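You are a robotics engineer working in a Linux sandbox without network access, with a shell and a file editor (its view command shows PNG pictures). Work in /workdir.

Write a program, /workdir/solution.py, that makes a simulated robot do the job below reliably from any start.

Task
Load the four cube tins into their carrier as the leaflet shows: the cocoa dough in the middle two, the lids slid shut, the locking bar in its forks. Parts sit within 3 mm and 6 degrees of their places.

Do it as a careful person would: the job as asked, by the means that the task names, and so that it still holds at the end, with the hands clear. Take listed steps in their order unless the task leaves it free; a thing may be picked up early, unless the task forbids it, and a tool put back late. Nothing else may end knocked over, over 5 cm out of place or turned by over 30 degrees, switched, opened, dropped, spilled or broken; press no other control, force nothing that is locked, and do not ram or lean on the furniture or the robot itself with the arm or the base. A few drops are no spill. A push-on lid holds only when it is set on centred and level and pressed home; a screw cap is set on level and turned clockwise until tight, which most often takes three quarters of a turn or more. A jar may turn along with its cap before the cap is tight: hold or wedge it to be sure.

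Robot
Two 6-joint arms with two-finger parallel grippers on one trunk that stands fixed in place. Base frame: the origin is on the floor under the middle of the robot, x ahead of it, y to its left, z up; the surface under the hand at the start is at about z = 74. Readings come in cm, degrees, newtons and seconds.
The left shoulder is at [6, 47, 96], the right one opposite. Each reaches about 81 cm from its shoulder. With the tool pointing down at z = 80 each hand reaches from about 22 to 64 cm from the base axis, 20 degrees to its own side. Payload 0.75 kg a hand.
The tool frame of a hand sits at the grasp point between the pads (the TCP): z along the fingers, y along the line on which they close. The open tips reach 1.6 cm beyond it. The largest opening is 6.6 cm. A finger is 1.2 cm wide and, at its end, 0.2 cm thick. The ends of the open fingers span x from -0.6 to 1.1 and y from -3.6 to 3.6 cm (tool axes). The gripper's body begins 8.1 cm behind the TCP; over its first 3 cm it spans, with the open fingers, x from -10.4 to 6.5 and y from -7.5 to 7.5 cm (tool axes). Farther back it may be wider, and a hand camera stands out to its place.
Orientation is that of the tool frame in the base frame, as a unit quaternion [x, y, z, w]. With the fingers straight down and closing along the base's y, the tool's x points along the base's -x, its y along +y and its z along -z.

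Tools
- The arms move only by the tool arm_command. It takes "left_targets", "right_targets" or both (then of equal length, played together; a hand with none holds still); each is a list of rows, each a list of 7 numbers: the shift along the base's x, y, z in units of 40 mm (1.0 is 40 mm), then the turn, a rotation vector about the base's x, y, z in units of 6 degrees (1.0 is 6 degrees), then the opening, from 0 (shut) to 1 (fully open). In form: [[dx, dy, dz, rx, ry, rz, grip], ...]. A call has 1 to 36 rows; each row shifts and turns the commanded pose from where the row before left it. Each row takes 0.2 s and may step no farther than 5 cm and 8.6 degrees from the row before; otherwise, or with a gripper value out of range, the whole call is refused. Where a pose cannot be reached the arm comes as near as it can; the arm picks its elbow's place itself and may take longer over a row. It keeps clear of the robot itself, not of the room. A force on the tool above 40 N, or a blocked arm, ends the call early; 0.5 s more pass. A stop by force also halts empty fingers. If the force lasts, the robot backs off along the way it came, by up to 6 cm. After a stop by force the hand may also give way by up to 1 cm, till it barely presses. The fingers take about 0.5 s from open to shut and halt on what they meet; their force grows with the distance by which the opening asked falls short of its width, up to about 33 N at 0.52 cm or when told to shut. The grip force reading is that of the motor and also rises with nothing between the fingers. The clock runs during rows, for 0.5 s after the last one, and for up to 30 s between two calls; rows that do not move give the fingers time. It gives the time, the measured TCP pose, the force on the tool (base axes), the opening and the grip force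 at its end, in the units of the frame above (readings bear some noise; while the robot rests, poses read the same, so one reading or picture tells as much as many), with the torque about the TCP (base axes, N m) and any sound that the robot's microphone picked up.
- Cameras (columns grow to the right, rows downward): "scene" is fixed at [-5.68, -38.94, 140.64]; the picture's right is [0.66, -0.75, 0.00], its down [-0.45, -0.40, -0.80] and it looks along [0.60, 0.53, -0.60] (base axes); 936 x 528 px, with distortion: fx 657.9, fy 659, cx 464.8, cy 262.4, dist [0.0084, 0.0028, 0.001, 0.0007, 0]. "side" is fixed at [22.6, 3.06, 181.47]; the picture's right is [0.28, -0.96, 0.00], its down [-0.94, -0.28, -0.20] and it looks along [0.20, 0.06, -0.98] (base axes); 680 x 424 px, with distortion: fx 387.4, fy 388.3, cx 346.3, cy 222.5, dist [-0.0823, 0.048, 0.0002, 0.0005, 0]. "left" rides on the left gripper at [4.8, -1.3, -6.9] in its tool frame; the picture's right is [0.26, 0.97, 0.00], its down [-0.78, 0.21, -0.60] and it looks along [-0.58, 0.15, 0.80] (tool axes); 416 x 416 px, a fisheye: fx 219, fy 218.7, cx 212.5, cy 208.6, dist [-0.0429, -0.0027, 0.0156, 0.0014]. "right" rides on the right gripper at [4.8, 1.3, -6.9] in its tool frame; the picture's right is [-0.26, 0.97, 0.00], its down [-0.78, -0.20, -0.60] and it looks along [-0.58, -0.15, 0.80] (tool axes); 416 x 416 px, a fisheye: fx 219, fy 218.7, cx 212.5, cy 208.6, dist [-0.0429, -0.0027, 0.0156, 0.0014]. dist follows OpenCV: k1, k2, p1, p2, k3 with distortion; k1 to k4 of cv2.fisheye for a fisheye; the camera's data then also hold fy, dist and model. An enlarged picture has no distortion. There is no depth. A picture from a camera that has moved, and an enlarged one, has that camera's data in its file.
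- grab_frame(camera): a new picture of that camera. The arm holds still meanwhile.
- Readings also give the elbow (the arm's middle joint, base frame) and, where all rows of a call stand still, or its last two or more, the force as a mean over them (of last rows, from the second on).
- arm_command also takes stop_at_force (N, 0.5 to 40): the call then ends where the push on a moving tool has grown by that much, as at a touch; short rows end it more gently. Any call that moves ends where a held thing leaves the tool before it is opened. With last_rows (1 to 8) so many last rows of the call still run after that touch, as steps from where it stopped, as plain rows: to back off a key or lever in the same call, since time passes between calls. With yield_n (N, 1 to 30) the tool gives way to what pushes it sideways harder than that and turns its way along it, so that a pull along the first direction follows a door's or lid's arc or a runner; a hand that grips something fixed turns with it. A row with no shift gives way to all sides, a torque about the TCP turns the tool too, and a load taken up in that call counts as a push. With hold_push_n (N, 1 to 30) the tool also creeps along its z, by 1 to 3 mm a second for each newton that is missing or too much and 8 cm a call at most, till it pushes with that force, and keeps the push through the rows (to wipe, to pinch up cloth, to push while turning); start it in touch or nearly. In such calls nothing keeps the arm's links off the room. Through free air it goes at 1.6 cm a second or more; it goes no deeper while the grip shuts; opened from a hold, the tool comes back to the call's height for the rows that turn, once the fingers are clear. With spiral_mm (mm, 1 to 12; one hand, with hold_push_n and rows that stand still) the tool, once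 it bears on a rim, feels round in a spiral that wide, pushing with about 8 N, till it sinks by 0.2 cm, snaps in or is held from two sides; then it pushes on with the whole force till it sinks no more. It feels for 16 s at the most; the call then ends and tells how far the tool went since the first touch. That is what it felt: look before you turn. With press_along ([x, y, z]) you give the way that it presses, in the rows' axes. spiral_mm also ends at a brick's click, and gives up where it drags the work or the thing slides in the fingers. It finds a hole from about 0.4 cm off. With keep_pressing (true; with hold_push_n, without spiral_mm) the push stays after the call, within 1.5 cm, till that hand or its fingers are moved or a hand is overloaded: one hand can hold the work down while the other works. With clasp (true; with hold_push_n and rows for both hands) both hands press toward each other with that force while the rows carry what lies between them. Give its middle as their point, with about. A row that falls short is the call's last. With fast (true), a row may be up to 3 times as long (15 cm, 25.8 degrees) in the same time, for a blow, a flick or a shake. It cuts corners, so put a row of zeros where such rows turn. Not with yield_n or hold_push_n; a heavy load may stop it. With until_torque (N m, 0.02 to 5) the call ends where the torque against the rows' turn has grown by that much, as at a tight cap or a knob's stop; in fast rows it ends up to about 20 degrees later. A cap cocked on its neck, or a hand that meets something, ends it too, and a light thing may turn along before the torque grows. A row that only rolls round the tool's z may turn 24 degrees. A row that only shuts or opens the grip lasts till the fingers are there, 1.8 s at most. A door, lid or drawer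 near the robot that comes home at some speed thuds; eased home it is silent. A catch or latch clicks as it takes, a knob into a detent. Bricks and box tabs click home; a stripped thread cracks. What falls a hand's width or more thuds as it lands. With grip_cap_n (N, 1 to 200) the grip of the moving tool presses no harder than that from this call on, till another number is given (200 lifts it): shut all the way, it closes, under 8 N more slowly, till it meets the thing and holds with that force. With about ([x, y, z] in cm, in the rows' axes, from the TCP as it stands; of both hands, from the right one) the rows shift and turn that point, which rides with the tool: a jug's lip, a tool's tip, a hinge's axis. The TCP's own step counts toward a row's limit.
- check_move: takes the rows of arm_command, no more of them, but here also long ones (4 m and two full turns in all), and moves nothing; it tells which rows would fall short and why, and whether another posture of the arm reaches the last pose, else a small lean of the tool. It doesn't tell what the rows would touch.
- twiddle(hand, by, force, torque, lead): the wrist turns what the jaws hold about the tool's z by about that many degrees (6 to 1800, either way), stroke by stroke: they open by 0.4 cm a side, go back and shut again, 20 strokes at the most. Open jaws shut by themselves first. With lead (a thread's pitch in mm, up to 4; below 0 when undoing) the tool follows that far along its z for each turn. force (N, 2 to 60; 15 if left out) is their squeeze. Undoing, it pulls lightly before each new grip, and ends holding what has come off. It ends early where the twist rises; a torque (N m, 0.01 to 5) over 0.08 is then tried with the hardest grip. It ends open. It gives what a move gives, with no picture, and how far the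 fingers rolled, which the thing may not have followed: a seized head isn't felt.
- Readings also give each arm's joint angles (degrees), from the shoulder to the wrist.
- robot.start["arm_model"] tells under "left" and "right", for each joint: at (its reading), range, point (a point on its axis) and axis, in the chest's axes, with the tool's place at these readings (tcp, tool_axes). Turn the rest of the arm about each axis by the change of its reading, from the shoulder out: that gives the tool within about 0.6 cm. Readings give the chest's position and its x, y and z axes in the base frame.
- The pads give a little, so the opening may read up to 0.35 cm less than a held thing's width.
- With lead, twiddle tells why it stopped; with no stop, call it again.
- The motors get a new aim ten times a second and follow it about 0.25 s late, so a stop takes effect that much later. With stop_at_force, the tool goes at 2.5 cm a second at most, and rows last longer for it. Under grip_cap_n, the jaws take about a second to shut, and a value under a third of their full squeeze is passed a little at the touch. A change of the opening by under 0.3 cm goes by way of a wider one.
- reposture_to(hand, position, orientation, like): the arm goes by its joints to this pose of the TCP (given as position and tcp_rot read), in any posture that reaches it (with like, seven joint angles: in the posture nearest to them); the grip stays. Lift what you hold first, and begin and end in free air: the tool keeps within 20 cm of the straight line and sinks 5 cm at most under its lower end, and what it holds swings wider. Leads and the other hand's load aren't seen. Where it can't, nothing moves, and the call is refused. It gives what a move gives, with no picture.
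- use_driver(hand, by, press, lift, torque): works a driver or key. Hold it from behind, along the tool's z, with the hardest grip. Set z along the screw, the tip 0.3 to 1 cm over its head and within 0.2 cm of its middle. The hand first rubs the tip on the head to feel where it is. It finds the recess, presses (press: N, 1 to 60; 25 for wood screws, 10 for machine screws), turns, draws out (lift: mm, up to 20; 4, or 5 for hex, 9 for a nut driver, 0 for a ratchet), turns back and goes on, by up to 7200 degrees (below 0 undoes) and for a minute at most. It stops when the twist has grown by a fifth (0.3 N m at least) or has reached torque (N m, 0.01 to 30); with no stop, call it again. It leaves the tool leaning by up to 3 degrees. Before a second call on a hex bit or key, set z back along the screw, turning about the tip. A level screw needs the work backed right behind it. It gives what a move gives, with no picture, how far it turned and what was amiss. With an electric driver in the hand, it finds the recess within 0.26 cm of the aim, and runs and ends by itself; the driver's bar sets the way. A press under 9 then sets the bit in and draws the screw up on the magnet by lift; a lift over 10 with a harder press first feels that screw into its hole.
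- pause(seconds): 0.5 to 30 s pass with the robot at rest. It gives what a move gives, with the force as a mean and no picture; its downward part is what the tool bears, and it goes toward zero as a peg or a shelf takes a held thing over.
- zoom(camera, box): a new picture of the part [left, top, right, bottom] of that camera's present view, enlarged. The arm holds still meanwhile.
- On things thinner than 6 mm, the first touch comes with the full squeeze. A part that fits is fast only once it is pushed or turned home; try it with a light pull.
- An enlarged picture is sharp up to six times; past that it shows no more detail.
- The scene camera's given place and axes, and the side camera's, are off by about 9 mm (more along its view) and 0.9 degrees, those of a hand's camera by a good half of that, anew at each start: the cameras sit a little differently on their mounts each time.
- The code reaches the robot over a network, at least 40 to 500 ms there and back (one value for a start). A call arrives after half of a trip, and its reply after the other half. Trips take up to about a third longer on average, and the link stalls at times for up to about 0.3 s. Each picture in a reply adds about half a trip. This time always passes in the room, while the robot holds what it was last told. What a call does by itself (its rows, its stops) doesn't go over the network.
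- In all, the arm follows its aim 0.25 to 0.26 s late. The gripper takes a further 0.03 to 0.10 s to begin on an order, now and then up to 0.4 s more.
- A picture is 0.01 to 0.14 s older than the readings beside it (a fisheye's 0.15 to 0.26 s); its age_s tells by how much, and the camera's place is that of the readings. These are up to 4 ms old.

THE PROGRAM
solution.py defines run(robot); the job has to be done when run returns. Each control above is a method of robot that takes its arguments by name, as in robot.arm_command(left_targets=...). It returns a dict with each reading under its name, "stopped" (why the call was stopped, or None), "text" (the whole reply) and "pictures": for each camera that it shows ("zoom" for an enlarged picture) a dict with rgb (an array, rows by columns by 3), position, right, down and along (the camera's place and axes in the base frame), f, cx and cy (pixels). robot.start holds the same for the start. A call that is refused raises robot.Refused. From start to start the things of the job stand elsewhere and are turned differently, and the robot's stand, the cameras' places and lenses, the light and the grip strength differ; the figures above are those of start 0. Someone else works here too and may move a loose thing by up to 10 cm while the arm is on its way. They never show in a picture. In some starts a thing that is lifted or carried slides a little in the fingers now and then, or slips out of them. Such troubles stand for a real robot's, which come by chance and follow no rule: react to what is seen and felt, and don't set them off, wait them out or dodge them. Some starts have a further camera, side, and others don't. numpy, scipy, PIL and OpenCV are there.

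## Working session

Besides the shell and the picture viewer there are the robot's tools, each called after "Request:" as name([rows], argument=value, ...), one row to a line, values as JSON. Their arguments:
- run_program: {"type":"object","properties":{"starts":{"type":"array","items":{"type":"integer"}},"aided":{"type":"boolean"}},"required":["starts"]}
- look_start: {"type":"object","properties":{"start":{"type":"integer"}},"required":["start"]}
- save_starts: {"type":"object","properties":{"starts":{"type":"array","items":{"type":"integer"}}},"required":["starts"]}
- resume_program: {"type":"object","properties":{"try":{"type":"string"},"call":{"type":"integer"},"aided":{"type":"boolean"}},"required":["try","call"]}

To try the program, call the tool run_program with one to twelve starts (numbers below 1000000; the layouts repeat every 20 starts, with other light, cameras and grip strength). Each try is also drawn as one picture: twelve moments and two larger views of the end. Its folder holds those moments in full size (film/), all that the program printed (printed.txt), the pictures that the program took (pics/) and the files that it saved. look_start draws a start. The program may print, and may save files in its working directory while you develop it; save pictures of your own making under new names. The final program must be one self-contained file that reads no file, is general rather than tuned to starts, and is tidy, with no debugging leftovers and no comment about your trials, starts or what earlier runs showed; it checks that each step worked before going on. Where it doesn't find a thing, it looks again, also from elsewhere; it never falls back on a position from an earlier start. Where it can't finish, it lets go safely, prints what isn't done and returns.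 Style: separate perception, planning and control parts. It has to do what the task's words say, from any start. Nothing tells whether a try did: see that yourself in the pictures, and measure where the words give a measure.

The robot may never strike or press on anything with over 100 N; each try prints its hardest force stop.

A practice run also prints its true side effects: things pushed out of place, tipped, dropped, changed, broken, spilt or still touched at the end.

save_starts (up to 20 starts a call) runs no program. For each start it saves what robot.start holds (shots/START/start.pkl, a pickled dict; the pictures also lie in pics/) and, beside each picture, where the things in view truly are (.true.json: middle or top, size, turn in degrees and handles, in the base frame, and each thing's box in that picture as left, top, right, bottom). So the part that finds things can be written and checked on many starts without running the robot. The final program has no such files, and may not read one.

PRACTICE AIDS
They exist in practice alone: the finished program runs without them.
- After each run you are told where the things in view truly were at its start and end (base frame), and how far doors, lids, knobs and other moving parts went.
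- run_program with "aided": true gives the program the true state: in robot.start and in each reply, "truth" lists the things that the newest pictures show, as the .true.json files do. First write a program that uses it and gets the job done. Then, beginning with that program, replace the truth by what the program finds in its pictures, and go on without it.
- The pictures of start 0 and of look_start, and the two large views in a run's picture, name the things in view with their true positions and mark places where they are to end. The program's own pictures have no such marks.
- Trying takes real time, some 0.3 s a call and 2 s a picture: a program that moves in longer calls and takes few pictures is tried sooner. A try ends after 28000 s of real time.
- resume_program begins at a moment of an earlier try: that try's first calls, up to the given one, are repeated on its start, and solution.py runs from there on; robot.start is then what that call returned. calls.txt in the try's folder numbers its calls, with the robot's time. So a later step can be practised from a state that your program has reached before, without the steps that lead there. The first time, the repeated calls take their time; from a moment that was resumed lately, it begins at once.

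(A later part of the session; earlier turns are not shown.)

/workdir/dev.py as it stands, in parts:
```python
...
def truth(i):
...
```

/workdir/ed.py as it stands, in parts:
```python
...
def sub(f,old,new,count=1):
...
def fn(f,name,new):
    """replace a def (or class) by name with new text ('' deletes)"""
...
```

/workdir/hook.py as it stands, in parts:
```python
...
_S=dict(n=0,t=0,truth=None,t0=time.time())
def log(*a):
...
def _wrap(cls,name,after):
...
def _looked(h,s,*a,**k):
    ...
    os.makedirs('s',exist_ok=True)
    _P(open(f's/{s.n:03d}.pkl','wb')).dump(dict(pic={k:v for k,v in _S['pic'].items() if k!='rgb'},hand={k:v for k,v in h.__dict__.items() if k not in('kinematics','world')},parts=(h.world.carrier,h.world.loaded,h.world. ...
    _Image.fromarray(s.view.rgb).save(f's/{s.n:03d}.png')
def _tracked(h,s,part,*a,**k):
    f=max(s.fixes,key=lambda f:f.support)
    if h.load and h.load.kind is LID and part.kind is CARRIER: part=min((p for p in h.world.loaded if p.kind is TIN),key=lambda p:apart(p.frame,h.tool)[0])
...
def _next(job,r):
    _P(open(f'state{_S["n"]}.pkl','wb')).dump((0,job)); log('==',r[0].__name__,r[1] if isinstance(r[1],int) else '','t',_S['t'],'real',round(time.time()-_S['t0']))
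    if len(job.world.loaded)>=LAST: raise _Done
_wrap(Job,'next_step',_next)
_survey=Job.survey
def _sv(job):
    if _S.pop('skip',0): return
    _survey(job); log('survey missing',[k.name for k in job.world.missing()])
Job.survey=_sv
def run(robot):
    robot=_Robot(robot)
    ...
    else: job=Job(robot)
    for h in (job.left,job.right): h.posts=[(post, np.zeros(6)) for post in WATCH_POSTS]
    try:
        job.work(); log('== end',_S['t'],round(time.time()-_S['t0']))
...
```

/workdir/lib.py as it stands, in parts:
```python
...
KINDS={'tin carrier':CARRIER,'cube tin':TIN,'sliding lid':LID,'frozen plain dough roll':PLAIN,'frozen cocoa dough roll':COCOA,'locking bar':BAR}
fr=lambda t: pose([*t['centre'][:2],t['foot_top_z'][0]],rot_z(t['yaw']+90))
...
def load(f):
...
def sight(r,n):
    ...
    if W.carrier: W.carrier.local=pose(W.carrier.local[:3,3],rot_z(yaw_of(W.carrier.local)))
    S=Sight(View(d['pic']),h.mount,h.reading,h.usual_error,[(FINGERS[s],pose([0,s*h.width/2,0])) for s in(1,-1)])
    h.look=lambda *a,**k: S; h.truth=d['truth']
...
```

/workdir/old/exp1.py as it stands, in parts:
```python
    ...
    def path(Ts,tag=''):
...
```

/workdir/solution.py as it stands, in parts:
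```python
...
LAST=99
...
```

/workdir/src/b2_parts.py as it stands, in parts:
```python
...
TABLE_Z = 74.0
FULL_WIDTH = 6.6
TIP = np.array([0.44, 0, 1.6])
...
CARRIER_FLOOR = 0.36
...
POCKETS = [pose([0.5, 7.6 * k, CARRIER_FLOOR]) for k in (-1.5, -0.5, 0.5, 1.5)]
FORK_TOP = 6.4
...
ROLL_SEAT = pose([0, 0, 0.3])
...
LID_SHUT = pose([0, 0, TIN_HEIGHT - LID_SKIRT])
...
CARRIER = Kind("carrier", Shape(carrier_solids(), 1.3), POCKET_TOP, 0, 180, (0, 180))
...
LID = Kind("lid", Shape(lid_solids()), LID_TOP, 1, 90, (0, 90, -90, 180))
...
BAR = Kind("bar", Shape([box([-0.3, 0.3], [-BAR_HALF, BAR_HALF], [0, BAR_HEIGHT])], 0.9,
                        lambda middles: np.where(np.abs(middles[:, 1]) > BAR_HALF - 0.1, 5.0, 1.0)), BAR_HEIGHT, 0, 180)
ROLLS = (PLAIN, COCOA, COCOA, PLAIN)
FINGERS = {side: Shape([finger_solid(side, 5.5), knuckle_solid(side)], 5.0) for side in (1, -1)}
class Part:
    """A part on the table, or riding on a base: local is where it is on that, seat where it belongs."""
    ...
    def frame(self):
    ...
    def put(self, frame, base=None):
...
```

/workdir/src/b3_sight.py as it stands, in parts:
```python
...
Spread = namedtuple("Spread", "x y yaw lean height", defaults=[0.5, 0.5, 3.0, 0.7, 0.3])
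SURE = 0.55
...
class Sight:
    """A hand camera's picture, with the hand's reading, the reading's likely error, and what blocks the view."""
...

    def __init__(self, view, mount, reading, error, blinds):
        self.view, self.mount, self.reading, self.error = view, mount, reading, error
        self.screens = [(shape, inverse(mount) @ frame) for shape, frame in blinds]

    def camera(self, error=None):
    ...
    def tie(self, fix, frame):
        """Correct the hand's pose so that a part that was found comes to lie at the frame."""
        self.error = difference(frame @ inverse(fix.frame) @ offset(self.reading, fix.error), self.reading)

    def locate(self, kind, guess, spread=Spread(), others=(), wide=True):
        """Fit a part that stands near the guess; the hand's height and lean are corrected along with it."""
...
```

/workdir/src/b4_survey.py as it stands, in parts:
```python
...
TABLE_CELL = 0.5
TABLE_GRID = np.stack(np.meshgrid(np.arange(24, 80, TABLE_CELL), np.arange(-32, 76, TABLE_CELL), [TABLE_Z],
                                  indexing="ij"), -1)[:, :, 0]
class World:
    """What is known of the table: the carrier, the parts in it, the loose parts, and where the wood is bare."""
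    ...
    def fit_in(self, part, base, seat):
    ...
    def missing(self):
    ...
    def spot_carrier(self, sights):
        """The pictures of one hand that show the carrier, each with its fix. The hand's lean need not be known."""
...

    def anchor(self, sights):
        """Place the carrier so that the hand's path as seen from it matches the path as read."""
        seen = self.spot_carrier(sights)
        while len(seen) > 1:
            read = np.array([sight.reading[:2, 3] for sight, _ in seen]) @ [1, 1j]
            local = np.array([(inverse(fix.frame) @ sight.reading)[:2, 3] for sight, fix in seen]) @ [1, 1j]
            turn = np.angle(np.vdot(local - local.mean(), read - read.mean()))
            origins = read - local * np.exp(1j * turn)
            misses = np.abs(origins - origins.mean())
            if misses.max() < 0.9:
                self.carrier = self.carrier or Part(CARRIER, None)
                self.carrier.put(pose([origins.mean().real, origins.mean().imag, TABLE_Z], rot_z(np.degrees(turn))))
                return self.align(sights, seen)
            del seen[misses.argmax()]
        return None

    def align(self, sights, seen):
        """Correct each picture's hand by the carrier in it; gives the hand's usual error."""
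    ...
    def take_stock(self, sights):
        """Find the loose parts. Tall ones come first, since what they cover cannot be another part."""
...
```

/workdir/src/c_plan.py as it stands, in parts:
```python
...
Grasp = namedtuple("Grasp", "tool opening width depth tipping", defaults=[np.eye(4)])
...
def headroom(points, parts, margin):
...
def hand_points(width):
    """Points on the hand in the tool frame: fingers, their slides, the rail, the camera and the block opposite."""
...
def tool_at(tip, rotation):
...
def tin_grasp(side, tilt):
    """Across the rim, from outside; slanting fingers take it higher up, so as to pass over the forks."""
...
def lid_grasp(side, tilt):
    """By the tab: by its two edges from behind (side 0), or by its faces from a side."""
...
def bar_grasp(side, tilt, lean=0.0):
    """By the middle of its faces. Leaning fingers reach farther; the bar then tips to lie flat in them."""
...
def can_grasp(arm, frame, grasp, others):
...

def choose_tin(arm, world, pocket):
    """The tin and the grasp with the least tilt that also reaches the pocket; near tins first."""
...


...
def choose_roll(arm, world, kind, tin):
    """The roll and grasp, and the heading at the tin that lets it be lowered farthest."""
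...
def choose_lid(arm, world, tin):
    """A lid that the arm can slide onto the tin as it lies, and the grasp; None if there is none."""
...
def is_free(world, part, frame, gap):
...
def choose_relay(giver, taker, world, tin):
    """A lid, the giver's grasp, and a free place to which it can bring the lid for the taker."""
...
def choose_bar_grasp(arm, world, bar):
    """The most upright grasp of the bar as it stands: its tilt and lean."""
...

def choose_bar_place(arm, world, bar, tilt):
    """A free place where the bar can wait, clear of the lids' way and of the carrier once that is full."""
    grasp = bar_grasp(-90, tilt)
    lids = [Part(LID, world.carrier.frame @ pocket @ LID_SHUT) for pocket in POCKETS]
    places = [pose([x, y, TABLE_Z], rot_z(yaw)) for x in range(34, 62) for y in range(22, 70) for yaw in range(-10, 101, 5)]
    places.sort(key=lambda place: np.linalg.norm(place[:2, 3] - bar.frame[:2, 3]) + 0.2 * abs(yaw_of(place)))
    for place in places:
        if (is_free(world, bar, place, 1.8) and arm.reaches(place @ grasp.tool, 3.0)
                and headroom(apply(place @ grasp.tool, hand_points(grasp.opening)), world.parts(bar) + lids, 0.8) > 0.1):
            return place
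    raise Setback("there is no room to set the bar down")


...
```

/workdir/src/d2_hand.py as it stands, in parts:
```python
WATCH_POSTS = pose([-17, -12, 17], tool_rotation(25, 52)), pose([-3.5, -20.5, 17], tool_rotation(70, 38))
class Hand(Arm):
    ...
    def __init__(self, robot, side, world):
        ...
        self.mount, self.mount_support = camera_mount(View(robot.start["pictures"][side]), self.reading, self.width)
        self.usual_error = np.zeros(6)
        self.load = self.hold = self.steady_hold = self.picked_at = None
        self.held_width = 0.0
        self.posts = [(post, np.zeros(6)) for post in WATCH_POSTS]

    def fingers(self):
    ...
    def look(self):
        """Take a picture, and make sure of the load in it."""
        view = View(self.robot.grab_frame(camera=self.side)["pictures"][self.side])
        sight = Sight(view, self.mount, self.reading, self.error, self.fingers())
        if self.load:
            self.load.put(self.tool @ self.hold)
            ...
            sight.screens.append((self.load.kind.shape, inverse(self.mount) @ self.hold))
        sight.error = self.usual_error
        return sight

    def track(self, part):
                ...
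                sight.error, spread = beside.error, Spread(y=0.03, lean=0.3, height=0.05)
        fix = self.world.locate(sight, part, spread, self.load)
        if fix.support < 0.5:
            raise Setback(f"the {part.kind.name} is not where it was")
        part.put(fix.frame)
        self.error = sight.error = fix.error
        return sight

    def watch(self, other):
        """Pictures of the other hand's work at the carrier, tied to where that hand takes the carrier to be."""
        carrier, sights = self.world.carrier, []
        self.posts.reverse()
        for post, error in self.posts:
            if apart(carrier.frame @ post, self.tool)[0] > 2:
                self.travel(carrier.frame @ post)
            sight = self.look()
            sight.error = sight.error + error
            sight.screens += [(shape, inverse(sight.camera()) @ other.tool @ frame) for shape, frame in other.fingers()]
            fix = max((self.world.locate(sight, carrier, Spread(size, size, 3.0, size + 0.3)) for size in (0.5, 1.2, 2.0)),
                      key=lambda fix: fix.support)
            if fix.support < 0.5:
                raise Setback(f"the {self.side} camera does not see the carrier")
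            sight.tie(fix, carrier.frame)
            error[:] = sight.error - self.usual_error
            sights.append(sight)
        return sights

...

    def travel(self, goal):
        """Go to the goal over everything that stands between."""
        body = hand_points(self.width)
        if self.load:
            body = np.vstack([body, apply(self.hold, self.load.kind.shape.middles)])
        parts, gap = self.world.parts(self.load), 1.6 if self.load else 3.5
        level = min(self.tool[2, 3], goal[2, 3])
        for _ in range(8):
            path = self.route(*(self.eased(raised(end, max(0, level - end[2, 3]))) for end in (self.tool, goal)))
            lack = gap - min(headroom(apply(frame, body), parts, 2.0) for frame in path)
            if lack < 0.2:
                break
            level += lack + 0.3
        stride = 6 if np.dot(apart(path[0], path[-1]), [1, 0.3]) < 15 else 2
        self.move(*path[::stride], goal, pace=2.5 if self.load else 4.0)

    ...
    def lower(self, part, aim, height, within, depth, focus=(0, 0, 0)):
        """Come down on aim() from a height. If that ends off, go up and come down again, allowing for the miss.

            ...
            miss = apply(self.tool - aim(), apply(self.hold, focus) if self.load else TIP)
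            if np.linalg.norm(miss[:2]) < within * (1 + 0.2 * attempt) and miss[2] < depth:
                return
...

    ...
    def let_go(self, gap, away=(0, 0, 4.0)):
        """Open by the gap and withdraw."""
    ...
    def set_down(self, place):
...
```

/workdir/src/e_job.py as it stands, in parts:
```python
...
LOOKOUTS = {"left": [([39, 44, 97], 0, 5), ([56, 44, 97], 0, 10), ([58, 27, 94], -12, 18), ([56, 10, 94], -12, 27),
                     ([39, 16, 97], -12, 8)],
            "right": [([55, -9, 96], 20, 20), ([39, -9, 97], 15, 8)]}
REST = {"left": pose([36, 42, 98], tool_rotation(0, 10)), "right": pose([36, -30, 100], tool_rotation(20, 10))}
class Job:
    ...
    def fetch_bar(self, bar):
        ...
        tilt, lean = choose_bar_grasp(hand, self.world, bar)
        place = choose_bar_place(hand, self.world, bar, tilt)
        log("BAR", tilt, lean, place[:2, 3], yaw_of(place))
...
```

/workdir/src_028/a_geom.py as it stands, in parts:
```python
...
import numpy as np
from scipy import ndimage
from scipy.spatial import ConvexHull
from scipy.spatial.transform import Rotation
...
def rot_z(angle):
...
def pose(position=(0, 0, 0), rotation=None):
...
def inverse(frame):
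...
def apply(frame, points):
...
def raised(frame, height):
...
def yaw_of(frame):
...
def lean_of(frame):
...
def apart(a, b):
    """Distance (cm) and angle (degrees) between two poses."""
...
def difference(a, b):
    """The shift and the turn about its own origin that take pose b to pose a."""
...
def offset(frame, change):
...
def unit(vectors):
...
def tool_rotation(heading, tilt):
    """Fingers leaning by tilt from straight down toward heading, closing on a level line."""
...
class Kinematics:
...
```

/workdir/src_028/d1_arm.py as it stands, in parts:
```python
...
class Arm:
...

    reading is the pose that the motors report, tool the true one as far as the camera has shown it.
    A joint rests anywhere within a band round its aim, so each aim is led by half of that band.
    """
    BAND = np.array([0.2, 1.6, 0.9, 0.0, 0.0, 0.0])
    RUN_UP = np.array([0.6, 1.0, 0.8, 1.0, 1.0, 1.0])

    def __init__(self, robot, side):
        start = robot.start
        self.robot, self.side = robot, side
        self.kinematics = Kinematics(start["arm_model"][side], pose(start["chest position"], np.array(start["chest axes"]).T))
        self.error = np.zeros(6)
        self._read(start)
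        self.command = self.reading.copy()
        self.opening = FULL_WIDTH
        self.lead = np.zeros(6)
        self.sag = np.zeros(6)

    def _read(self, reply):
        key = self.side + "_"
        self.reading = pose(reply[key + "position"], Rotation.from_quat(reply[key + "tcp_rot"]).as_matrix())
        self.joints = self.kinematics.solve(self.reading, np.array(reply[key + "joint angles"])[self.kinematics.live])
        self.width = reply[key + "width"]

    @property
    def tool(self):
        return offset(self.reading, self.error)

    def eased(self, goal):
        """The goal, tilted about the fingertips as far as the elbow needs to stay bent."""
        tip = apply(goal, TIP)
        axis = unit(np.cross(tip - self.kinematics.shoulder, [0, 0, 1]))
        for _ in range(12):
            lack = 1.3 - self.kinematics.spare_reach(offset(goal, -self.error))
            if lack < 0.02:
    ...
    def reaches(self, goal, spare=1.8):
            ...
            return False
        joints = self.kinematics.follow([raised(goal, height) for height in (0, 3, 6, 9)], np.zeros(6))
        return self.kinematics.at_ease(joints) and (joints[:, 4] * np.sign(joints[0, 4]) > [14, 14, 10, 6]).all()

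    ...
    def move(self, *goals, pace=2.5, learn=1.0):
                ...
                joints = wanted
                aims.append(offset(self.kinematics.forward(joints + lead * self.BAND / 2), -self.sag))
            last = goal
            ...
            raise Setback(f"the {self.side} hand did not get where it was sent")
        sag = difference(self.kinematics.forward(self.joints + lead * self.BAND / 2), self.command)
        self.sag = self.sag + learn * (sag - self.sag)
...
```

```bash
cd /workdir && for s in 9 12 15 16; do echo $s; grep 'CONFIRM.*roll' runs/031_start$s/log.txt | sed -E 's/CONFIRM //; s/ roll//; s/(\[ ?-?[0-9.]+ +-?[0-9.]+) [^]]*\]/\1]/g' | tr -s ' ' | tr '\n' ';'; echo; done; SC=2.2 C=4 CROP="(110,60,310,270)" python3 v.py 031_start7 178 182 189 383; ./lg 031_start7 166 182 | cut -c1-150
```

```text
9
[164] plain [ 0.08 -0.17] 0.73 true [ 0.12 -0.19] 0;[173] plain [ 0.01 -0.17] 0.7 true [ 0.13 -0.29] 0;[180] plain [ 0.05 -0.13] 0.63 true [ 0.12 -0.19] 1;[184] plain [-0.02 -0.07] 0.59 true [ 0.02 -0.20] 1;[186] plain [ 0.05 -0.11] 0.79 true [ 0.02 -0.20] 0;[217] cocoa [-0.28 -0.00] 0.72 true [-0.30 -0.03] 0;[226] cocoa [-0.16 -0.04] 0.63 true [-0.20 -0.02] 1;[234] cocoa [-0.05 -0.08] 0.68 true [ 0.01 -0.10] 0;[236] cocoa [-0.05 -0.08] 0.67 true [ 0.01 -0.10] 0;[269] cocoa [ 0.14 0.08] 0.64 true [ 0.09 0.11] 0;[295] plain [-0.55 -0.09] 0.67 true [-0.60 -0.07] 0;[302] plain [-0.57 -0.04] 0.6 true [-0.60 -0.07] 0;[320] plain [-0.33 -0.02] 0.64 true [-0.30 -0.03] 0;[327] plain [-0.08 0.02] 0.64 true [ 0.00 0.00] 0;[329] plain [ 0.00 -0.02] 0.76 true [ 0.00 0.00] 0;
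12
[156] plain [-0.06 0.04] 0.7 true [-0.01 0.10] 0;[180] cocoa [-0.08 0.50] 0.53 true [-0.02 0.40] 0;[187] cocoa [ 0.00 0.00] 0.0 true [ 0.09 0.40] 0;[189] cocoa [-0.02 0.44] 0.62 true [-0.02 0.40] 0;[196] cocoa [ 0.02 0.38] 0.52 true [ 0.08 0.40] 0;[211] cocoa [-0.00 0.19] 0.59 true [ 0.09 0.20] 0;[237] cocoa [-0.12 -0.10] 0.61 true [-0.09 -0.20] 0;[242] cocoa [-0.09 -0.04] 0.59 true [ 0.00 -0.10] 0;[244] cocoa [-0.07 -0.04] 0.59 true [ 0.00 -0.10] 0;[246] cocoa [-0.05 0.05] 0.6 true [ 0.00 0.00] 0;[278] cocoa [-0.25 0.08] 0.6 true [-0.20 -0.01] 0;[285] cocoa [-0.10 -0.01] 0.57 true [-0.10 -0.00] 0;[287] cocoa [-0.04 0.01] 0.66 true [ 0.00 0.00] 0;[315] plain [ 0.04 -0.01] 0.77 true [ 0.00 0.00] 0;
15
[195] plain [ 0.39 -0.51] 0.75 true [ 0.47 -0.44] 0;[202] plain [ 0.36 -0.46] 0.72 true [ 0.46 -0.44] 0;[213] plain [ 0.26 -0.23] 0.57 true [ 0.27 -0.32] 3;[217] plain [ 0.18 -0.13] 0.54 true [ 0.18 -0.21] 5;[222] plain [-0.03 0.07] 0.52 true [ 0.09 -0.11] 6;[224] plain [ 0.07 -0.07] 0.74 true [ 0.09 -0.11] 0;[252] cocoa [-0.05 0.03] 0.69 true [-0.09 0.11] 0;[278] cocoa [-0.10 -0.07] 0.69 true [-0.10 0.01] 0;[304] plain [-0.38 -0.14] 0.73 true [-0.42 -0.17] 0;[311] plain [-0.39 -0.15] 0.69 true [-0.42 -0.17] 0;[337] plain [-0.32 0.17] 0.61 true [-0.29 0.12] 0;[342] plain [-0.25 0.16] 0.68 true [-0.19 0.12] 0;[345] plain [-0.20 0.11] 0.68 true [-0.09 0.11] 0;[347] plain [-0.16 0.09] 0.63 true [-0.10 0.01] 0;[350] plain [-0.07 0.05] 0.8 true [-0.20 0.02] 0;
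16
[183] plain [ 0.04 -0.01] 0.72 true [ 0.00 -0.10] 0;[256] cocoa [ 0.00 -0.13] 0.68 true [ 0.00 -0.20] 0;[288] cocoa [ 0.11 0.02] 0.68 true [ 0.10 0.00] 0;[314] plain [-0.00 -0.16] 0.8 true [-0.10 -0.10] 0;
031_start7
[167] l tin .56 load [.26 -.11 2.85 .10 .01 .85] .46 true [.50 -.30 2.90] 16
[171] l tin .55 load [.16 -.12 2.41 -.01 .22 -.56] .53 true [.40 -.30 2.40] 17
[175] l tin .57 load [.29 .02 2.38 .16 .13 -.80] .55 true [.40 -.21 2.40] 17
[179] l tin .58 load [.16 .03 2.62 -.13 -.36 .18] .53 true [.19 -.21 2.70] 17
[180] l grip 3.99 -> 4.05
[182] l plain roll .68 tip [1.35 -.96 10.94]
[182] CONFIRM tin [.03 -.03 -.01 -.00 .02 -.12] .74
[182] CONFIRM plain roll [.53 -.55 -.00 -.00 .00 -.00] .71 true [.69 -.61 -.40] 0
```

View /workdir/pics/a.png

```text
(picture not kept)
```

```bash
cd /workdir && wc -l src/*.py && grep -n "calibrat\|offsets" src/*.py | head; sed -n '/^class Job/,/def tin_in/p;/def next_step/,$p' src/e_job.py; cat t18.py; python3 -c "
from lib import *
for t in truth(7): print(t['name'],t['centre'],t['size'],t['yaw']) if t['name'] not in KINDS else 0"
```

```text
  218 src/a_geom.py
  232 src/b1_shape.py
  130 src/b2_parts.py
  160 src/b3_sight.py
  141 src/b4_survey.py
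  180 src/c_plan.py
  123 src/d1_arm.py
  167 src/d2_hand.py
  214 src/e_job.py
 1565 total
src/b1_shape.py:120:        self.offsets = np.zeros((len(self.points), self.PEAKS))
src/b1_shape.py:121:        self.strengths = np.zeros_like(self.offsets)
src/b1_shape.py:139:        self.offsets = np.take_along_axis(places, best, 1)
src/b1_shape.py:149:        misses = self.offsets - slide[:, None]
src/b1_shape.py:213:            misses = edges.offsets[:, None] - np.arange(-2 * reach, 2 * reach + 1)[None, :, None]
class Job:
    def __init__(self, robot):
        self.world = World()
        self.left, self.right = (Hand(robot, side, self.world) for side in ("left", "right"))

    def tour(self, hand):
        sights = []
        for position, heading, tilt in LOOKOUTS[hand.side]:
            hand.arrive(pose(position, tool_rotation(heading, tilt)))
            sights.append(hand.look())
        hand.move(REST[hand.side], pace=4.0)
        return sights

    def survey(self):
        left, right = self.tour(self.left), self.tour(self.right)
        self.left.usual_error = self.left.error = self.world.anchor(left)
        self.right.usual_error = self.right.error = self.world.align(right, self.world.spot_carrier(right))
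        self.world.take_stock(left + right)

    def tin_in(self, slot):
    def next_step(self):
        done = len(self.world.loaded)
        bar = next((part for part in self.world.loose if part.kind is BAR), None)
        if done == 0 and (inverse(self.world.carrier.frame) @ bar.frame)[0, 3] > 0:
            return self.fetch_bar, bar
        if done < 12:
            return (self.load_tin, self.load_roll, self.close_tin)[done // 4], done % 4
        self.withdraw()
        self.survey()
        return self.lock, self.world.loose[0]

    def withdraw(self):
        for hand in (self.right, self.left):
            try:
                if hand.load:
                    hand.look()
                    hand.set_down(hand.picked_at)
            except Setback as setback:
                log("SETBACK", setback)
            if hand.opening < hand.width:
                hand.load = None
                hand.grip(hand.width + 0.8)
            hand.move(raised(hand.tool, max(0, TABLE_Z + 14 - hand.tool[2, 3])), pace=1.5)
            hand.travel(REST[hand.side])
            hand.grip(FULL_WIDTH)

    def work(self):
        for _ in range(7):
            try:
                self.survey()
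                if self.world.missing():
                    return
                while len(self.world.loaded) < 13:
                    step, argument = self.next_step()
                    step(argument)
            except Setback as setback:
                log("SETBACK", setback)
            self.withdraw()
            if len(self.world.loaded) == 13:
                return


def run(robot):
    Job(robot).work()
from lib import *
D=pickle.load(open('survey.pkl','rb')); ims=[]
for n,log in D.items():
    tr=[t for t in truth(n) if t['name'] in KINDS]; t0=time.time()
    SS=[Sight(View(l['pic']),l['M'],l['reading'],np.zeros(6),[(FINGERS[s],pose([0,s*l['width']/2,0])) for s in(1,-1)]) for l in log]
    W=World(); e=W.anchor(SS[:5]); e2=W.align(SS[5:],[(s,f) for s in SS[5:] for f in [W.spot_carrier(s)] if f]); t1=time.time()
    W.take_stock(SS); print(n,e,e2,[k.name for k in W.missing()],round(t1-t0),round(time.time()-t1))
    G=[fr(t) for t in tr if t['name']=='tin carrier'][0]@inverse(W.carrier.frame); print('  yaw err',yaw_of(G))
    for p in W.loose:
        F=G@p.frame; t=min((t for t in tr if KINDS[t['name']] is p.kind),key=lambda t:apart(fr(t),F)[0]); d=difference(F,fr(t))
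        if np.abs(d[:2]).max()>.25 or (p.kind.period>1 and abs(wrap(d[5],p.kind.period*len(p.kind.turns)))>1.5): print('  ',p.kind.name,d[[0,1,5]])
    ims.append(np.dstack([np.clip(W.room*50,0,255).astype(np.uint8)[::-1,::-1]]*3))
mont(ims,'pics/m.png',3,224)
dough tray [39.9, 19.5, 74.4] [29.0, 7.8, 0.8] -92.0
valve cage [46.5, -28.5, 75.5] [3.5, 3.5, 3.0] -90.0
```

```bash
cd /workdir && cat > t34.py <<'EOF'
from lib import *
for r in ('031_start11','031_start16'):
    last=-99
    for f in sorted(glob.glob(f'runs/{r}/s/*.pkl'),key=lambda f:int(os.path.basename(f)[:-4])):
        n=int(os.path.basename(f)[:-4]); h=load(f)['hand']
        if h['side']=='left' and np.linalg.norm(h['reading'][:3,3]-[58,27,94])<2: print(r,n,h['sag'])
EOF
python3 t34.py
```

```text
031_start11 6 [-0.41  0.10 -0.77 -0.59  1.49 -0.16]
031_start11 1649 [ 2.04 -0.86 -1.72 -0.88  0.28  0.29]
031_start11 2038 [ 2.17 -1.47 -2.02 -0.78  0.27 -0.82]
031_start11 2151 [ 1.78 -1.53 -2.86 -1.89  0.71 -0.66]
031_start11 2178 [ 1.78 -1.48 -2.85 -1.99  0.80 -0.59]
031_start11 2366 [ 1.32 -1.76 -4.09 -3.76  1.58 -0.65]
031_start16 6 [-0.43  0.04 -0.76 -0.74  1.27 -0.06]
031_start16 119 [-0.50  0.02 -0.61 -0.64  1.23 -0.00]
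031_start16 210 [-0.58 -0.15  0.20 -0.44  0.03 -0.20]
031_start16 513 [-0.33 -0.34  0.14 -0.39  0.21  0.01]
```

```bash
cd /workdir && cat > e1.py <<'EOF'
from ed import *
sub('a_geom','from scipy import ndimage\n','from scipy import ndimage, optimize\n')
# ---- arm
sub('d1_arm','''    reading is the pose that the motors report, tool the true one as far as the camera has shown it.
''','''    reading is the pose that the motors report, corrected by the joints' offsets; tool is the true pose, which differs
    from it by the error that the camera last showed.
''')
fn('d1_arm','__init__','''
    def __init__(self, robot, side):
        start = robot.start
        self.robot, self.side = robot, side
        self.kinematics = Kinematics(start["arm_model"][side], pose(start["chest position"], np.array(start["chest axes"]).T))
        self.offsets, self.usual_error, self.error, self.lead, self.sag = np.zeros((5, 6))
        self.sightings = []
        self.command = self._read(start)
        self.opening = FULL_WIDTH
''')
fn('d1_arm','_read','''
    def _read(self, reply):
        key = self.side + "_"
        reported = pose(reply[key + "position"], Rotation.from_quat(reply[key + "tcp_rot"]).as_matrix())
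        self.motors = self.kinematics.solve(reported, np.array(reply[key + "joint angles"])[self.kinematics.live])
        self.width = reply[key + "width"]
        return reported

    @property
    def joints(self):
        return self.motors + self.offsets

    @property
    def reading(self):
        return self.kinematics.forward(self.joints)
''')
sub('d1_arm','''    def eased(''','''    def calibrate(self, sights):
        """Fit the joints' offsets to the hand's poses as seen from the carrier, and correct the other pictures by them."""
        def expected(motors, values):
            return offset(self.kinematics.forward(motors + values[:6]), values[6:])

        def misses(values):
            seen = [difference(tool, expected(motors, values)) / self.SIGHT_NOISE for motors, tool in self.sightings]
            return np.r_[values / self.OFFSET_SIZES, np.ravel(seen)]

        self.sightings = (self.sightings + [(sight.motors, sight.tool) for sight in sights if sight.tied])[:8]
        values = optimize.least_squares(misses, np.zeros(12), loss="soft_l1", f_scale=2).x
        self.offsets, self.usual_error, self.error = values[:6], values[6:], values[6:]
        for sight in sights:
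            if not sight.tied:
                sight.error = difference(expected(sight.motors, values), sight.reading)

    def eased(''')
sub('d1_arm','''1.0, 1.0, 1.0])
''','''1.0, 1.0, 1.0])
    OFFSET_SIZES = np.array([0.6, 0.6, 0.6, 2.5, 2.0, 3.0, 0.7, 0.7, 0.3, 0.3, 0.3, 0.5])
    SIGHT_NOISE = np.array([0.2, 0.2, 0.15, 0.4, 0.4, 0.4])
''')
sub('d1_arm','(joints[:, 4] * np.sign(joints[0, 4]) > [14, 14, 10, 6]).all()','(joints[:, 4] > 13).all()')
sub('d1_arm','for height in (0, 3, 6, 9)]','for height in (0, 8)]')
fn('d1_arm','_play','''
    def _send(self, rows):
        rows = [[*map(float, row), self.opening / FULL_WIDTH] for row in rows]
        reply = self.robot.arm_command(**{self.side + "_targets": rows})
        reported = self._read(reply)
        if reply["stopped"]:
            raise Setback(reply["stopped"])
        return reported

    def _play(self, aims):
        """Send the aims as rows, and one more to come to rest."""
        rows = []
        for aim in aims + aims[-1:]:
            distance, angle = apart(aim, self.command)
            count = int(max(distance / 4.5, angle / 8)) + 1
            rows += [difference(aim, self.command) / count / [4, 4, 4, 6, 6, 6]] * count
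            self.command = aim
        for first in range(0, len(rows), 36):
            self._send(rows[first:first + 36])

    def settle(self):
        """Take up the commanded pose anew, since a call that was stopped leaves it unknown."""
        self.command = offset(self._send(np.zeros((3, 6))), -self.sag)
        self.lead = np.zeros(6)
''')
sub('d1_arm','forward(joints + lead * self.BAND / 2), -self.sag))','forward(joints - self.offsets + lead * self.BAND / 2), -self.sag))')
sub('d1_arm','forward(self.joints + lead * self.BAND / 2)','forward(self.motors + lead * self.BAND / 2)')
# ---- sight
sub('b3_sight','''    def __init__(self, view, mount, reading, error, blinds):
        self.view, self.mount, self.reading, self.error = view, mount, reading, error
        self.screens = [(shape, inverse(mount) @ frame) for shape, frame in blinds]
''','''    def __init__(self, view, hand):
        self.view, self.mount, self.motors, self.reading = view, hand.mount, hand.motors, hand.reading
        self.error, self.tied = hand.usual_error, False
        self.screens = [(shape, inverse(self.mount) @ frame) for shape, frame in hand.fingers()]

    @property
    def tool(self):
        return offset(self.reading, self.error)
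''')
sub('b3_sight','''offset(self.reading, fix.error), self.reading)
''','''offset(self.reading, fix.error), self.reading)
        self.tied = True
''')
fn('b4_survey','anchor','''
    def anchor(self, sights):
        """Place the carrier so that the hand's path as seen from it matches the path as read, and tie the pictures to it."""
        seen = self.spot_carrier(sights)
        while len(seen) > 1:
            read = np.array([sight.tool[:2, 3] for sight, _ in seen]) @ [1, 1j]
            local = np.array([(inverse(fix.frame) @ sight.tool)[:2, 3] for sight, fix in seen]) @ [1, 1j]
            turn = np.angle(np.vdot(local - local.mean(), read - read.mean()))
            origins = read - local * np.exp(1j * turn)
            misses = np.abs(origins - origins.mean())
            if misses.max() < 0.9:
                self.carrier = self.carrier or Part(CARRIER, None)
                self.carrier.put(pose([origins.mean().real, origins.mean().imag, TABLE_Z], rot_z(np.degrees(turn))))
                return self.align(seen)
            del seen[misses.argmax()]
        return False
''')
fn('b4_survey','align','''
    def align(self, seen):
        for sight, fix in seen:
            sight.tie(fix, self.carrier.frame)
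        return bool(seen)
''')
# ---- hand
sub('d2_hand','''        self.usual_error = np.zeros(6)
''','')
sub('d2_hand','''        self.posts = [(post, np.zeros(6)) for post in WATCH_POSTS]
''','')
sub('d2_hand','''        view = View(self.robot.grab_frame(camera=self.side)["pictures"][self.side])
        sight = Sight(view, self.mount, self.reading, self.error, self.fingers())
''','''        sight = Sight(View(self.robot.grab_frame(camera=self.side)["pictures"][self.side]), self)
''')
sub('d2_hand','''        sight.error = self.usual_error
''','')
fn('d2_hand','watch','''
    def watch(self, other):
        """Pictures of the other hand's work at the carrier, tied to where that hand takes the carrier to be."""
        carrier, sights = self.world.carrier, []
        for post in sorted((carrier.frame @ post for post in WATCH_POSTS), key=lambda post: apart(post, self.tool)[0]):
            if apart(post, self.tool)[0] > 3:
                self.travel(post)
            sight = self.look()
            sight.screens += [(shape, inverse(sight.camera()) @ other.tool @ frame) for shape, frame in other.fingers()]
            fix = max((self.world.locate(sight, carrier, Spread(size, size, 3.0, size + 0.3)) for size in (0.5, 1.2, 2.0)),
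                      key=lambda fix: fix.support)
            if fix.support < 0.5:
                raise Setback(f"the {self.side} camera does not see the carrier")
            sight.tie(fix, carrier.frame)
            self.calibrate([sight])
            sights.append(sight)
        return sights
''')
fn('d2_hand','travel','''
    def travel(self, goal):
        """Go to the goal over everything that stands between. A load goes gently and no higher than it must."""
        body = hand_points(self.width)
        if self.load:
            body = np.vstack([body, apply(self.hold, self.load.kind.shape.middles)])
        parts, gap = self.world.parts(self.load), 1.6 if self.load else 3.5
        path = self.route(self.eased(self.tool), self.eased(goal))
        lack = ndimage.maximum_filter1d([gap - headroom(apply(frame, body), parts, 2.0) for frame in path], 5)
        places = np.array([frame[:2, 3] for frame in path])
        lack = (lack - np.linalg.norm(places[:, None] - places, axis=2)).max(1).clip(0)
        stride = 4 if np.dot(apart(path[0], path[-1]), [1, 0.3]) < 15 else 2
        self.move(*map(raised, path[::stride], lack[::stride]), goal, pace=1.8 if self.load else 4.0)
''')
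sub('d2_hand','and miss[2] < depth:','and miss[2] < depth * (1 + 0.3 * attempt):')
sub('d2_hand','''        fix = self.world.locate(sight, part, spread, self.load)
''','''        fix = self.world.locate(sight, part, spread, self.load)
        if fix.support < 1.1 * SURE:
            wider = spread._replace(x=2 * spread.x, y=2 * spread.y, lean=2 * spread.lean)
            fix = max(fix, self.world.locate(sight, part, wider, self.load), key=lambda other: other.support + 0.05 * (other is fix))
''')
fn('d2_hand','pick','''
    def seize(self, part, grasp):
        self.grip(grasp.opening)
        self.lower(part, lambda: part.frame @ grasp.tool, grasp.depth + 0.5, 0.35, 0.35)
        self.move(self.tool, learn=0)
        self.grip(0)
        if not max(grasp.width - 0.6, 0.3 * grasp.width) < self.width < grasp.width + 0.3:
            raise Setback(f"the fingers did not close on the {part.kind.name}")

    def pick(self, part, grasp):
        self.seize(part, grasp)
        hold = inverse(self.tool) @ part.frame
        hold[1, 3] -= apply(hold @ grasp.tool, TIP)[1]
        self.load, self.held_width, self.picked_at = part, self.width, part.frame
        self.hold = self.steady_hold = hold @ grasp.tipping
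        self.move(raised(self.tool, 2.0), pace=0.8)
        self.look()
        self.steady_hold = self.hold

    def slide(self, part, grasp, place):
        """Draw a part over the table to the place."""
        self.seize(part, grasp)
        self.move(raised(place @ inverse(part.frame) @ self.tool, 0.2), pace=0.3, learn=0)
        part.put(place)
        self.let_go(1.5, (0, 0, 8.0))
''')
# ---- plan
sub('c_plan','''def choose_tin(''','''def carrier_grasp(tilt):
    """By the walls between the two middle pockets."""
    return Grasp(tool_at([0.2, 0, CARRIER_FLOOR + 0.65], tool_rotation(0, tilt)), 4.0, 1.8, 1.6)


def choose_carrier_place(arm, world):
    """A free place near by from which the carrier's far pocket is easier to reach, and the grasp; or None."""
    def stretch(frame):
        return max(0.0, 3.0 - arm.kinematics.spare_reach(frame @ POCKETS[0] @ tin_grasp(0, 30).tool))

    carrier = world.carrier
    places = [offset(carrier.frame, np.r_[x, y, 0, 0, 0, turn]) for x in range(-4, 1) for y in range(4)
              for turn in range(-15, 1, 3) if np.hypot(x, y) < 4.2 and (turn == 0 or yaw_of(carrier.frame) + turn > -9)]
    places.sort(key=lambda place: stretch(place) + np.dot(apart(place, carrier.frame), [0.2, 0.04]))
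    grasps = (grasp for grasp in map(carrier_grasp, range(21, 58, 3)) if can_grasp(arm, carrier.frame, grasp, world.parts(carrier)))
    for grasp, place in itertools.product(itertools.islice(grasps, 1), places):
        if stretch(place) < stretch(carrier.frame) - 1.3 and is_free(world, carrier, place, 1.0):
            return grasp, place
    return None


def choose_tin(''')
sub('c_plan','''def choose_bar_place(''','''def bar_waits_well(arm, world, bar, place, tilt=15, margin=0.0):
    """Whether upright fingers can take the bar from the place once the carrier is full."""
    grasp = bar_grasp(-90, tilt)
    lids = [Part(LID, world.carrier.frame @ pocket @ LID_SHUT) for pocket in POCKETS]
    points = apply(place @ grasp.tool, hand_points(grasp.opening))
    return arm.reaches(place @ grasp.tool, 2.0 + margin) and headroom(points, world.parts(bar) + lids, 0.2 + margin) > 0.1


def choose_bar_place(''')
fn('c_plan','choose_bar_place','''
def choose_bar_place(arm, world, bar, tilt):
    """A free place where the bar can wait."""
    places = [pose([x, y, TABLE_Z], rot_z(yaw)) for x in range(32, 66) for y in range(22, 70) for yaw in range(-20, 76, 5)]
    places.sort(key=lambda place: np.linalg.norm(place[:2, 3] - bar.frame[:2, 3]) + 0.2 * abs(yaw_of(place)))
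    for gap, place in itertools.product((1.8, 1.2), places):
        if is_free(world, bar, place, gap) and all(bar_waits_well(arm, world, bar, place, t, 0.8) for t in (15, tilt)):
            return place
    raise Setback("there is no room to set the bar down")
''')
# ---- job
fn('e_job','survey','''
    def survey(self):
        left, right = self.tour(self.left), self.tour(self.right)
        self.tours += 1
        if not self.world.anchor(left):
            raise Setback("the carrier is not seen")
        self.world.align(self.world.spot_carrier(right))
        self.left.calibrate(left)
        self.right.calibrate(right)
        self.world.take_stock(left + right)
''')
fn('e_job','tour','''
    def tour(self, hand):
        """Pictures of the table from above, each time from slightly other places."""
        sights, aside = [], rot_z(137 * self.tours) @ [2.5 * min(self.tours, 1), 0, 0]
        for position, heading, tilt in LOOKOUTS[hand.side]:
            hand.arrive(pose(position + aside, tool_rotation(heading, tilt)))
            sights.append(hand.look())
        hand.move(REST[hand.side], pace=4.0)
        return sights
''')
sub('e_job','''("left", "right"))
''','''("left", "right"))
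        self.tours, self.drawn = 0, False
''')
fn('e_job','fetch_bar','''
    def draw_carrier(self, grasp, place):
        self.left.slide(self.world.carrier, grasp, place)
        self.drawn = True
        self.start_afresh()

    def fetch_bar(self, bar):
        """Bring the bar out from behind the carrier while that is still empty."""
        hand, carrier = self.left, self.world.carrier
        tilt, lean = choose_bar_grasp(hand, self.world, bar)
        choose_bar_place(hand, self.world, bar, tilt)
        hand.pick(bar, bar_grasp(-90, tilt, lean))
        hand.travel(carrier.frame @ pose([-2, 5, FORK_TOP + 3]) @ inverse(hand.hold))
        for _, fix in self.world.spot_carrier([hand.look()]):
            carrier.put(fix.frame)
        place = choose_bar_place(hand, self.world, bar, tilt)
        log("BAR", tilt, lean, place[:2, 3], yaw_of(place), carrier.frame[:2, 3])
        hand.set_down(place)
        self.start_afresh()
''')
fn('e_job','next_step','''
    def next_step(self):
        done = len(self.world.loaded)
        bar = next((part for part in self.world.loose if part.kind is BAR), None)
        if done == 0 and not self.drawn and (choice := choose_carrier_place(self.left, self.world)):
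            return self.draw_carrier, *choice
        if done == 0 and not bar_waits_well(self.left, self.world, bar, bar.frame):
            return self.fetch_bar, bar
        if done < 12:
            return (self.load_tin, self.load_roll, self.close_tin)[done // 4], done % 4
        return self.lock, bar
''')
fn('e_job','withdraw','''
    def withdraw(self):
        """Put back what the hands hold, and bring them clear."""
        for hand in (self.right, self.left):
            hand.settle()
            if hand.load:
                hand.look()
                hand.set_down(hand.picked_at)
            if hand.opening < hand.width - 0.2:
                hand.grip(hand.width + 0.8)
            hand.move(raised(hand.tool, max(0, TABLE_Z + 14 - hand.tool[2, 3])), pace=1.5)
            hand.travel(REST[hand.side])
            hand.grip(FULL_WIDTH)

    def start_afresh(self):
        self.withdraw()
        self.survey()
        if self.world.missing():
            raise Setback("not all parts are seen")
''')
fn('e_job','work','''
    def work(self):
        for _ in range(5):
            try:
                self.start_afresh()
                while len(self.world.loaded) < 13:
                    step, *arguments = self.next_step()
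                    step(*arguments)
                return self.withdraw()
            except Setback as setback:
                log("SETBACK", setback)
''')
sub('hook.py','''    for h in (job.left,job.right): h.posts=[(post, np.zeros(6)) for post in WATCH_POSTS]
''','')
sub('hook.py','''_survey=Job.survey
def _sv(job):
    if _S.pop('skip',0): return
    _survey(job); log('survey missing',[k.name for k in job.world.missing()])
Job.survey=_sv
''','''_afresh=Job.start_afresh
def _sv(job):
    if not _S.pop('skip',0): _afresh(job)
Job.start_afresh=_sv
_wrap(Job,'survey',lambda job,r: log('survey missing',[k.name for k in job.world.missing()],job.left.offsets[3:],job.right.offsets[3:]))
''')
sub('hook.py','f=max(s.fixes,key=lambda f:f.support)','f=next(f for f in s.fixes if f.error is h.error)')
sub('hook.py',"    if len(job.world.loaded)>=LAST:","    if len(job.world.loaded)>=LAST or _S['n']>1300:")
sub('lib.py',"S=Sight(View(d['pic']),h.mount,h.reading,h.usual_error,[(FINGERS[s],pose([0,s*h.width/2,0])) for s in(1,-1)])",
"st=start(0); h.kinematics=d.get('kin') or Kinematics(st['arm_model'][h.side],pose(st['chest position'],np.array(st['chest axes']).T))\n    if 'motors' not in d['hand']: h.motors,h.offsets=d['hand']['joints'],np.zeros(6)\n    S=Sight(View(d['pic']),h); S.reading=d['hand'].get('reading',S.reading)")
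sub('hook.py',"parts=(h.world.carrier,","kin=h.kinematics,parts=(h.world.carrier,")
EOF
python3 e1.py && cat > t35.py <<'EOF'
"""plan the whole job on the true layouts"""
from lib import *
from multiprocessing import Pool
class R: pass
def one(i):
    r=R(); r.start=start(i); L,Rt=Arm(r,'left'),Arm(r,'right'); W=World(); T=truth(i); out=[]
    bare=np.ones(TABLE_GRID.shape[:2],bool); G=TABLE_GRID; bare[(G[...,0]<27)|((G[...,0]>73)&(G[...,1]>0)&(G[...,1]<36))|(G[...,1]<-24)|(G[...,1]>66)]=0
    for t in T:
        k=KINDS.get(t['name'])
        if k is CARRIER: W.carrier=Part(k,fr(t))
        elif k: W.loose.append(Part(k,fr(t)))
    rolls=np.array([p.frame[:3,3] for p in W.loose if p.kind in ROLLS]); rolls=rolls[np.argsort(rolls[:,1])]; ax=unit(rolls[-1]-rolls[0]); d=G-rolls.mean(0)
    bare[(np.abs(d@ax)<14.8)&(np.abs(d@np.cross(ax,[0,0,1]))<4.2)]=0
    W.room=TABLE_CELL*ndimage.distance_transform_edt(bare)
    tl=lambda g:round(180-lean_of(g.tool))
    try:
        c=choose_carrier_place(L,W)
        if c: out.append(f'draw t{tl(c[0])} {difference(c[1],W.carrier.frame)[[0,1,5]].round().astype(int)}'); W.carrier.put(c[1])
        bar=[p for p in W.loose if p.kind is BAR][0]; t,l=choose_bar_grasp(L,W,bar); p=choose_bar_place(L,W,bar,t); bar.put(p); out.append(f'bar {t},{l}->{p[:2,3].astype(int)}{yaw_of(p):.0f} tins')
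        for s in range(4):
            p,g=choose_tin(L,W,W.carrier.frame@POCKETS[s]); W.fit_in(p,W.carrier,POCKETS[s]); out.append(tl(g))
        out.append('rolls')
        for s in range(4):
            p,g=choose_roll(L,W,ROLLS[s],W.loaded[s]); W.fit_in(p,W.loaded[s],ROLL_SEAT); out.append(tl(g))
        out.append('lids')
        for s in range(4):
            if not choose_lid(L,W,W.loaded[s]): p,g,pl=choose_relay(Rt,L,W,W.loaded[s]); p.put(pl); out.append('R')
            p,g=choose_lid(L,W,W.loaded[s]); W.fit_in(p,W.loaded[s],LID_SHUT); out.append(tl(g))
        out.append(choose_bar_grasp(L,W,bar))
    except Setback as e: out.append(e)
    return i,out
for i,o in Pool(2).map(one,range(20)): print(i,*o)
EOF
time OMP_NUM_THREADS=1 OPENBLAS_NUM_THREADS=1 python3 t35.py
```

```text
0 draw t21 [-2  2 -3] bar 25,20->[ 40  22]10 tins 27 15 15 15 rolls 24 12 6 6 lids 24 R 15 R 15 no lid can be handed over
1 bar 30,26->[ 65  45]15 tins 30 15 15 15 rolls 27 15 6 6 lids 24 15 R 15 R 15 (15, 0)
2 bar 15,30->[ 49  45]10 tins 24 15 15 15 rolls 24 12 6 6 lids 18 R 15 R 15 R 15 (15, 0)
3 draw t21 [-1  1 -3] bar 30,18->[ 51  22]0 tins 24 15 15 15 rolls 24 15 6 6 lids 33 R 15 R 15 R 15 (15, 0)
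4 draw t21 [-2  2 -9] bar 25,20->[ 35  24]0 tins 27 15 15 15 rolls 27 18 12 6 lids 21 R 15 R 15 R 15 (15, 0)
5 draw t21 [-1  1 -6] bar 25,30->[ 36  22]0 tins 27 15 15 15 rolls 24 15 6 6 lids 21 R 15 R 15 R 15 (15, 0)
6 draw t21 [-2  1 -3] bar 30,30->[ 55  45]-5 tins 27 15 15 15 rolls 27 15 9 6 lids 21 R 15 R 15 R 15 (15, 0)
7 draw t21 [ 0  0 -9] bar 25,34->[ 54  25]0 tins 33 21 15 15 rolls 33 24 18 12 lids 27 33 R 15 R 15 (15, 0)
8 draw t21 [-2  2 -9] bar 25,34->[ 52  24]0 tins 27 15 15 15 rolls 27 18 9 6 lids 21 R 15 R 15 R 15 (15, 0)
9 bar 20,20->[ 49  22]-10 tins 21 15 15 15 rolls 21 12 6 6 lids 15 R 15 R 15 R 15 (15, 0)
10 draw t21 [ -1   1 -12] bar 25,34->[ 51  24]-15 tins 27 15 15 15 rolls 27 15 9 6 lids R 21 R 15 R 15 R 15 (15, 0)
11 bar 35,28->[ 64  32]15 tins 30 15 15 15 rolls 24 12 6 6 lids 24 R 15 R 15 R 15 (15, 0)
12 draw t21 [-1  0 -6] bar 15,24->[ 65  43]15 tins 27 15 15 15 rolls 27 15 9 6 lids 21 39 R 15 R 15 (15, 0)
13 draw t21 [-2  1 -9] bar 35,28->[ 52  24]0 tins 27 15 15 15 rolls 27 18 9 6 lids 21 R 15 R 15 R 15 (15, 0)
14 draw t21 [-4  0 -9] bar 30,24->[ 50  25]0 tins 27 15 15 15 rolls 27 15 6 6 lids 21 18 R 15 R 15 (15, 0)
15 bar 45,22->[ 33  22]-5 tins 30 15 15 15 rolls 24 12 6 6 lids 27 R 15 R 15 R 15 (15, 0)
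16 bar 30,20->[ 44  28]20 tins 30 15 15 15 rolls 24 12 6 6 lids 30 R 15 R 15 R 15 (15, 0)
17 draw t21 [-2  2 -3] bar 20,24->[ 52  30]0 tins 27 15 15 15 rolls 24 15 6 6 lids R 21 R 15 R 15 R 15 (15, 0)
18 bar 30,24->[ 48  22]0 tins 21 15 15 15 rolls 21 9 6 6 lids 24 R 15 R 15 R 15 (15, 0)
19 bar 25,34->[ 52  41]5 tins 42 24 15 15 rolls 36 24 12 6 lids 36 R 18 R 15 R 15 (15, 0)
real	0m27.949s
user	0m51.673s
sys	0m0.214s
```

```bash
cd /workdir && sed -e 's/^for i,o in Pool.*//' -e 's/except Setback as e: out.append(e)/except Setback as e: pass\n    return W,L,Rt/' t35.py > t36.py && cat >> t36.py <<'EOF'
W,L,Rt=one(0); lid=[p for p in W.loose if p.kind is LID][0]; print(lid.frame[:2,3],yaw_of(lid.frame))
for side in (90,0,-90):
    for t in (-20,-10,0,10,20): g=lid_grasp(side,t); print(side,t,Rt.kinematics.solve(lid.frame@g.tool),Rt.reaches(lid.frame@g.tool))
print([(t['name'],t['centre'],t['yaw']) for t in truth(19) if t['name'] in('tin carrier','dough tray','locking bar')])
EOF
python3 t36.py
```

```text
[64.90 -8.40] -13.000000000000002
90 -20 [ 39.03  79.23  11.23 -12.62 105.23 -39.64] False
90 -10 [ 37.30  78.47  11.23  -6.45  98.01 -40.19] False
90 0 [ 35.37  78.19  11.23  -0.03  90.61 -41.66] False
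90 10 [ 33.27  78.32  11.23   6.91  83.28 -44.14] False
90 20 [ 31.06  79.03  11.23  14.64  76.01 -47.80] False
0 -20 [  30.62   79.23   11.23   14.11  103.91   45.26] False
0 -10 [ 32.56  78.47  11.23   7.22  97.31  46.02] False
0 0 [ 34.73  78.19  11.23   0.04  90.61  47.70] False
0 10 [37.06 78.32 11.23 -7.66 84.08 50.40] False
0 20 [ 39.49  79.03  11.23 -16.08  77.76  54.24] False
-90 -20 [  30.39   79.31   11.23   14.88   75.85  131.43] False
-90 -10 [  32.62   78.45   11.23    7.06   83.16  135.19] False
-90 0 [  34.76   78.19   11.23    0.03   90.55  137.74] False
-90 10 [ 36.75  78.34  11.23  -6.47  98.01 139.24] False
-90 20 [ 38.53  79.00  11.23 -12.71 105.28 139.82] False
[('dough tray', [48.0, 17.3, 74.4], -79.0), ('locking bar', [69.7, 14.4, 74.8], -94.0), ('tin carrier', [61.1, 16.7, 77.2], -91.0)]
```

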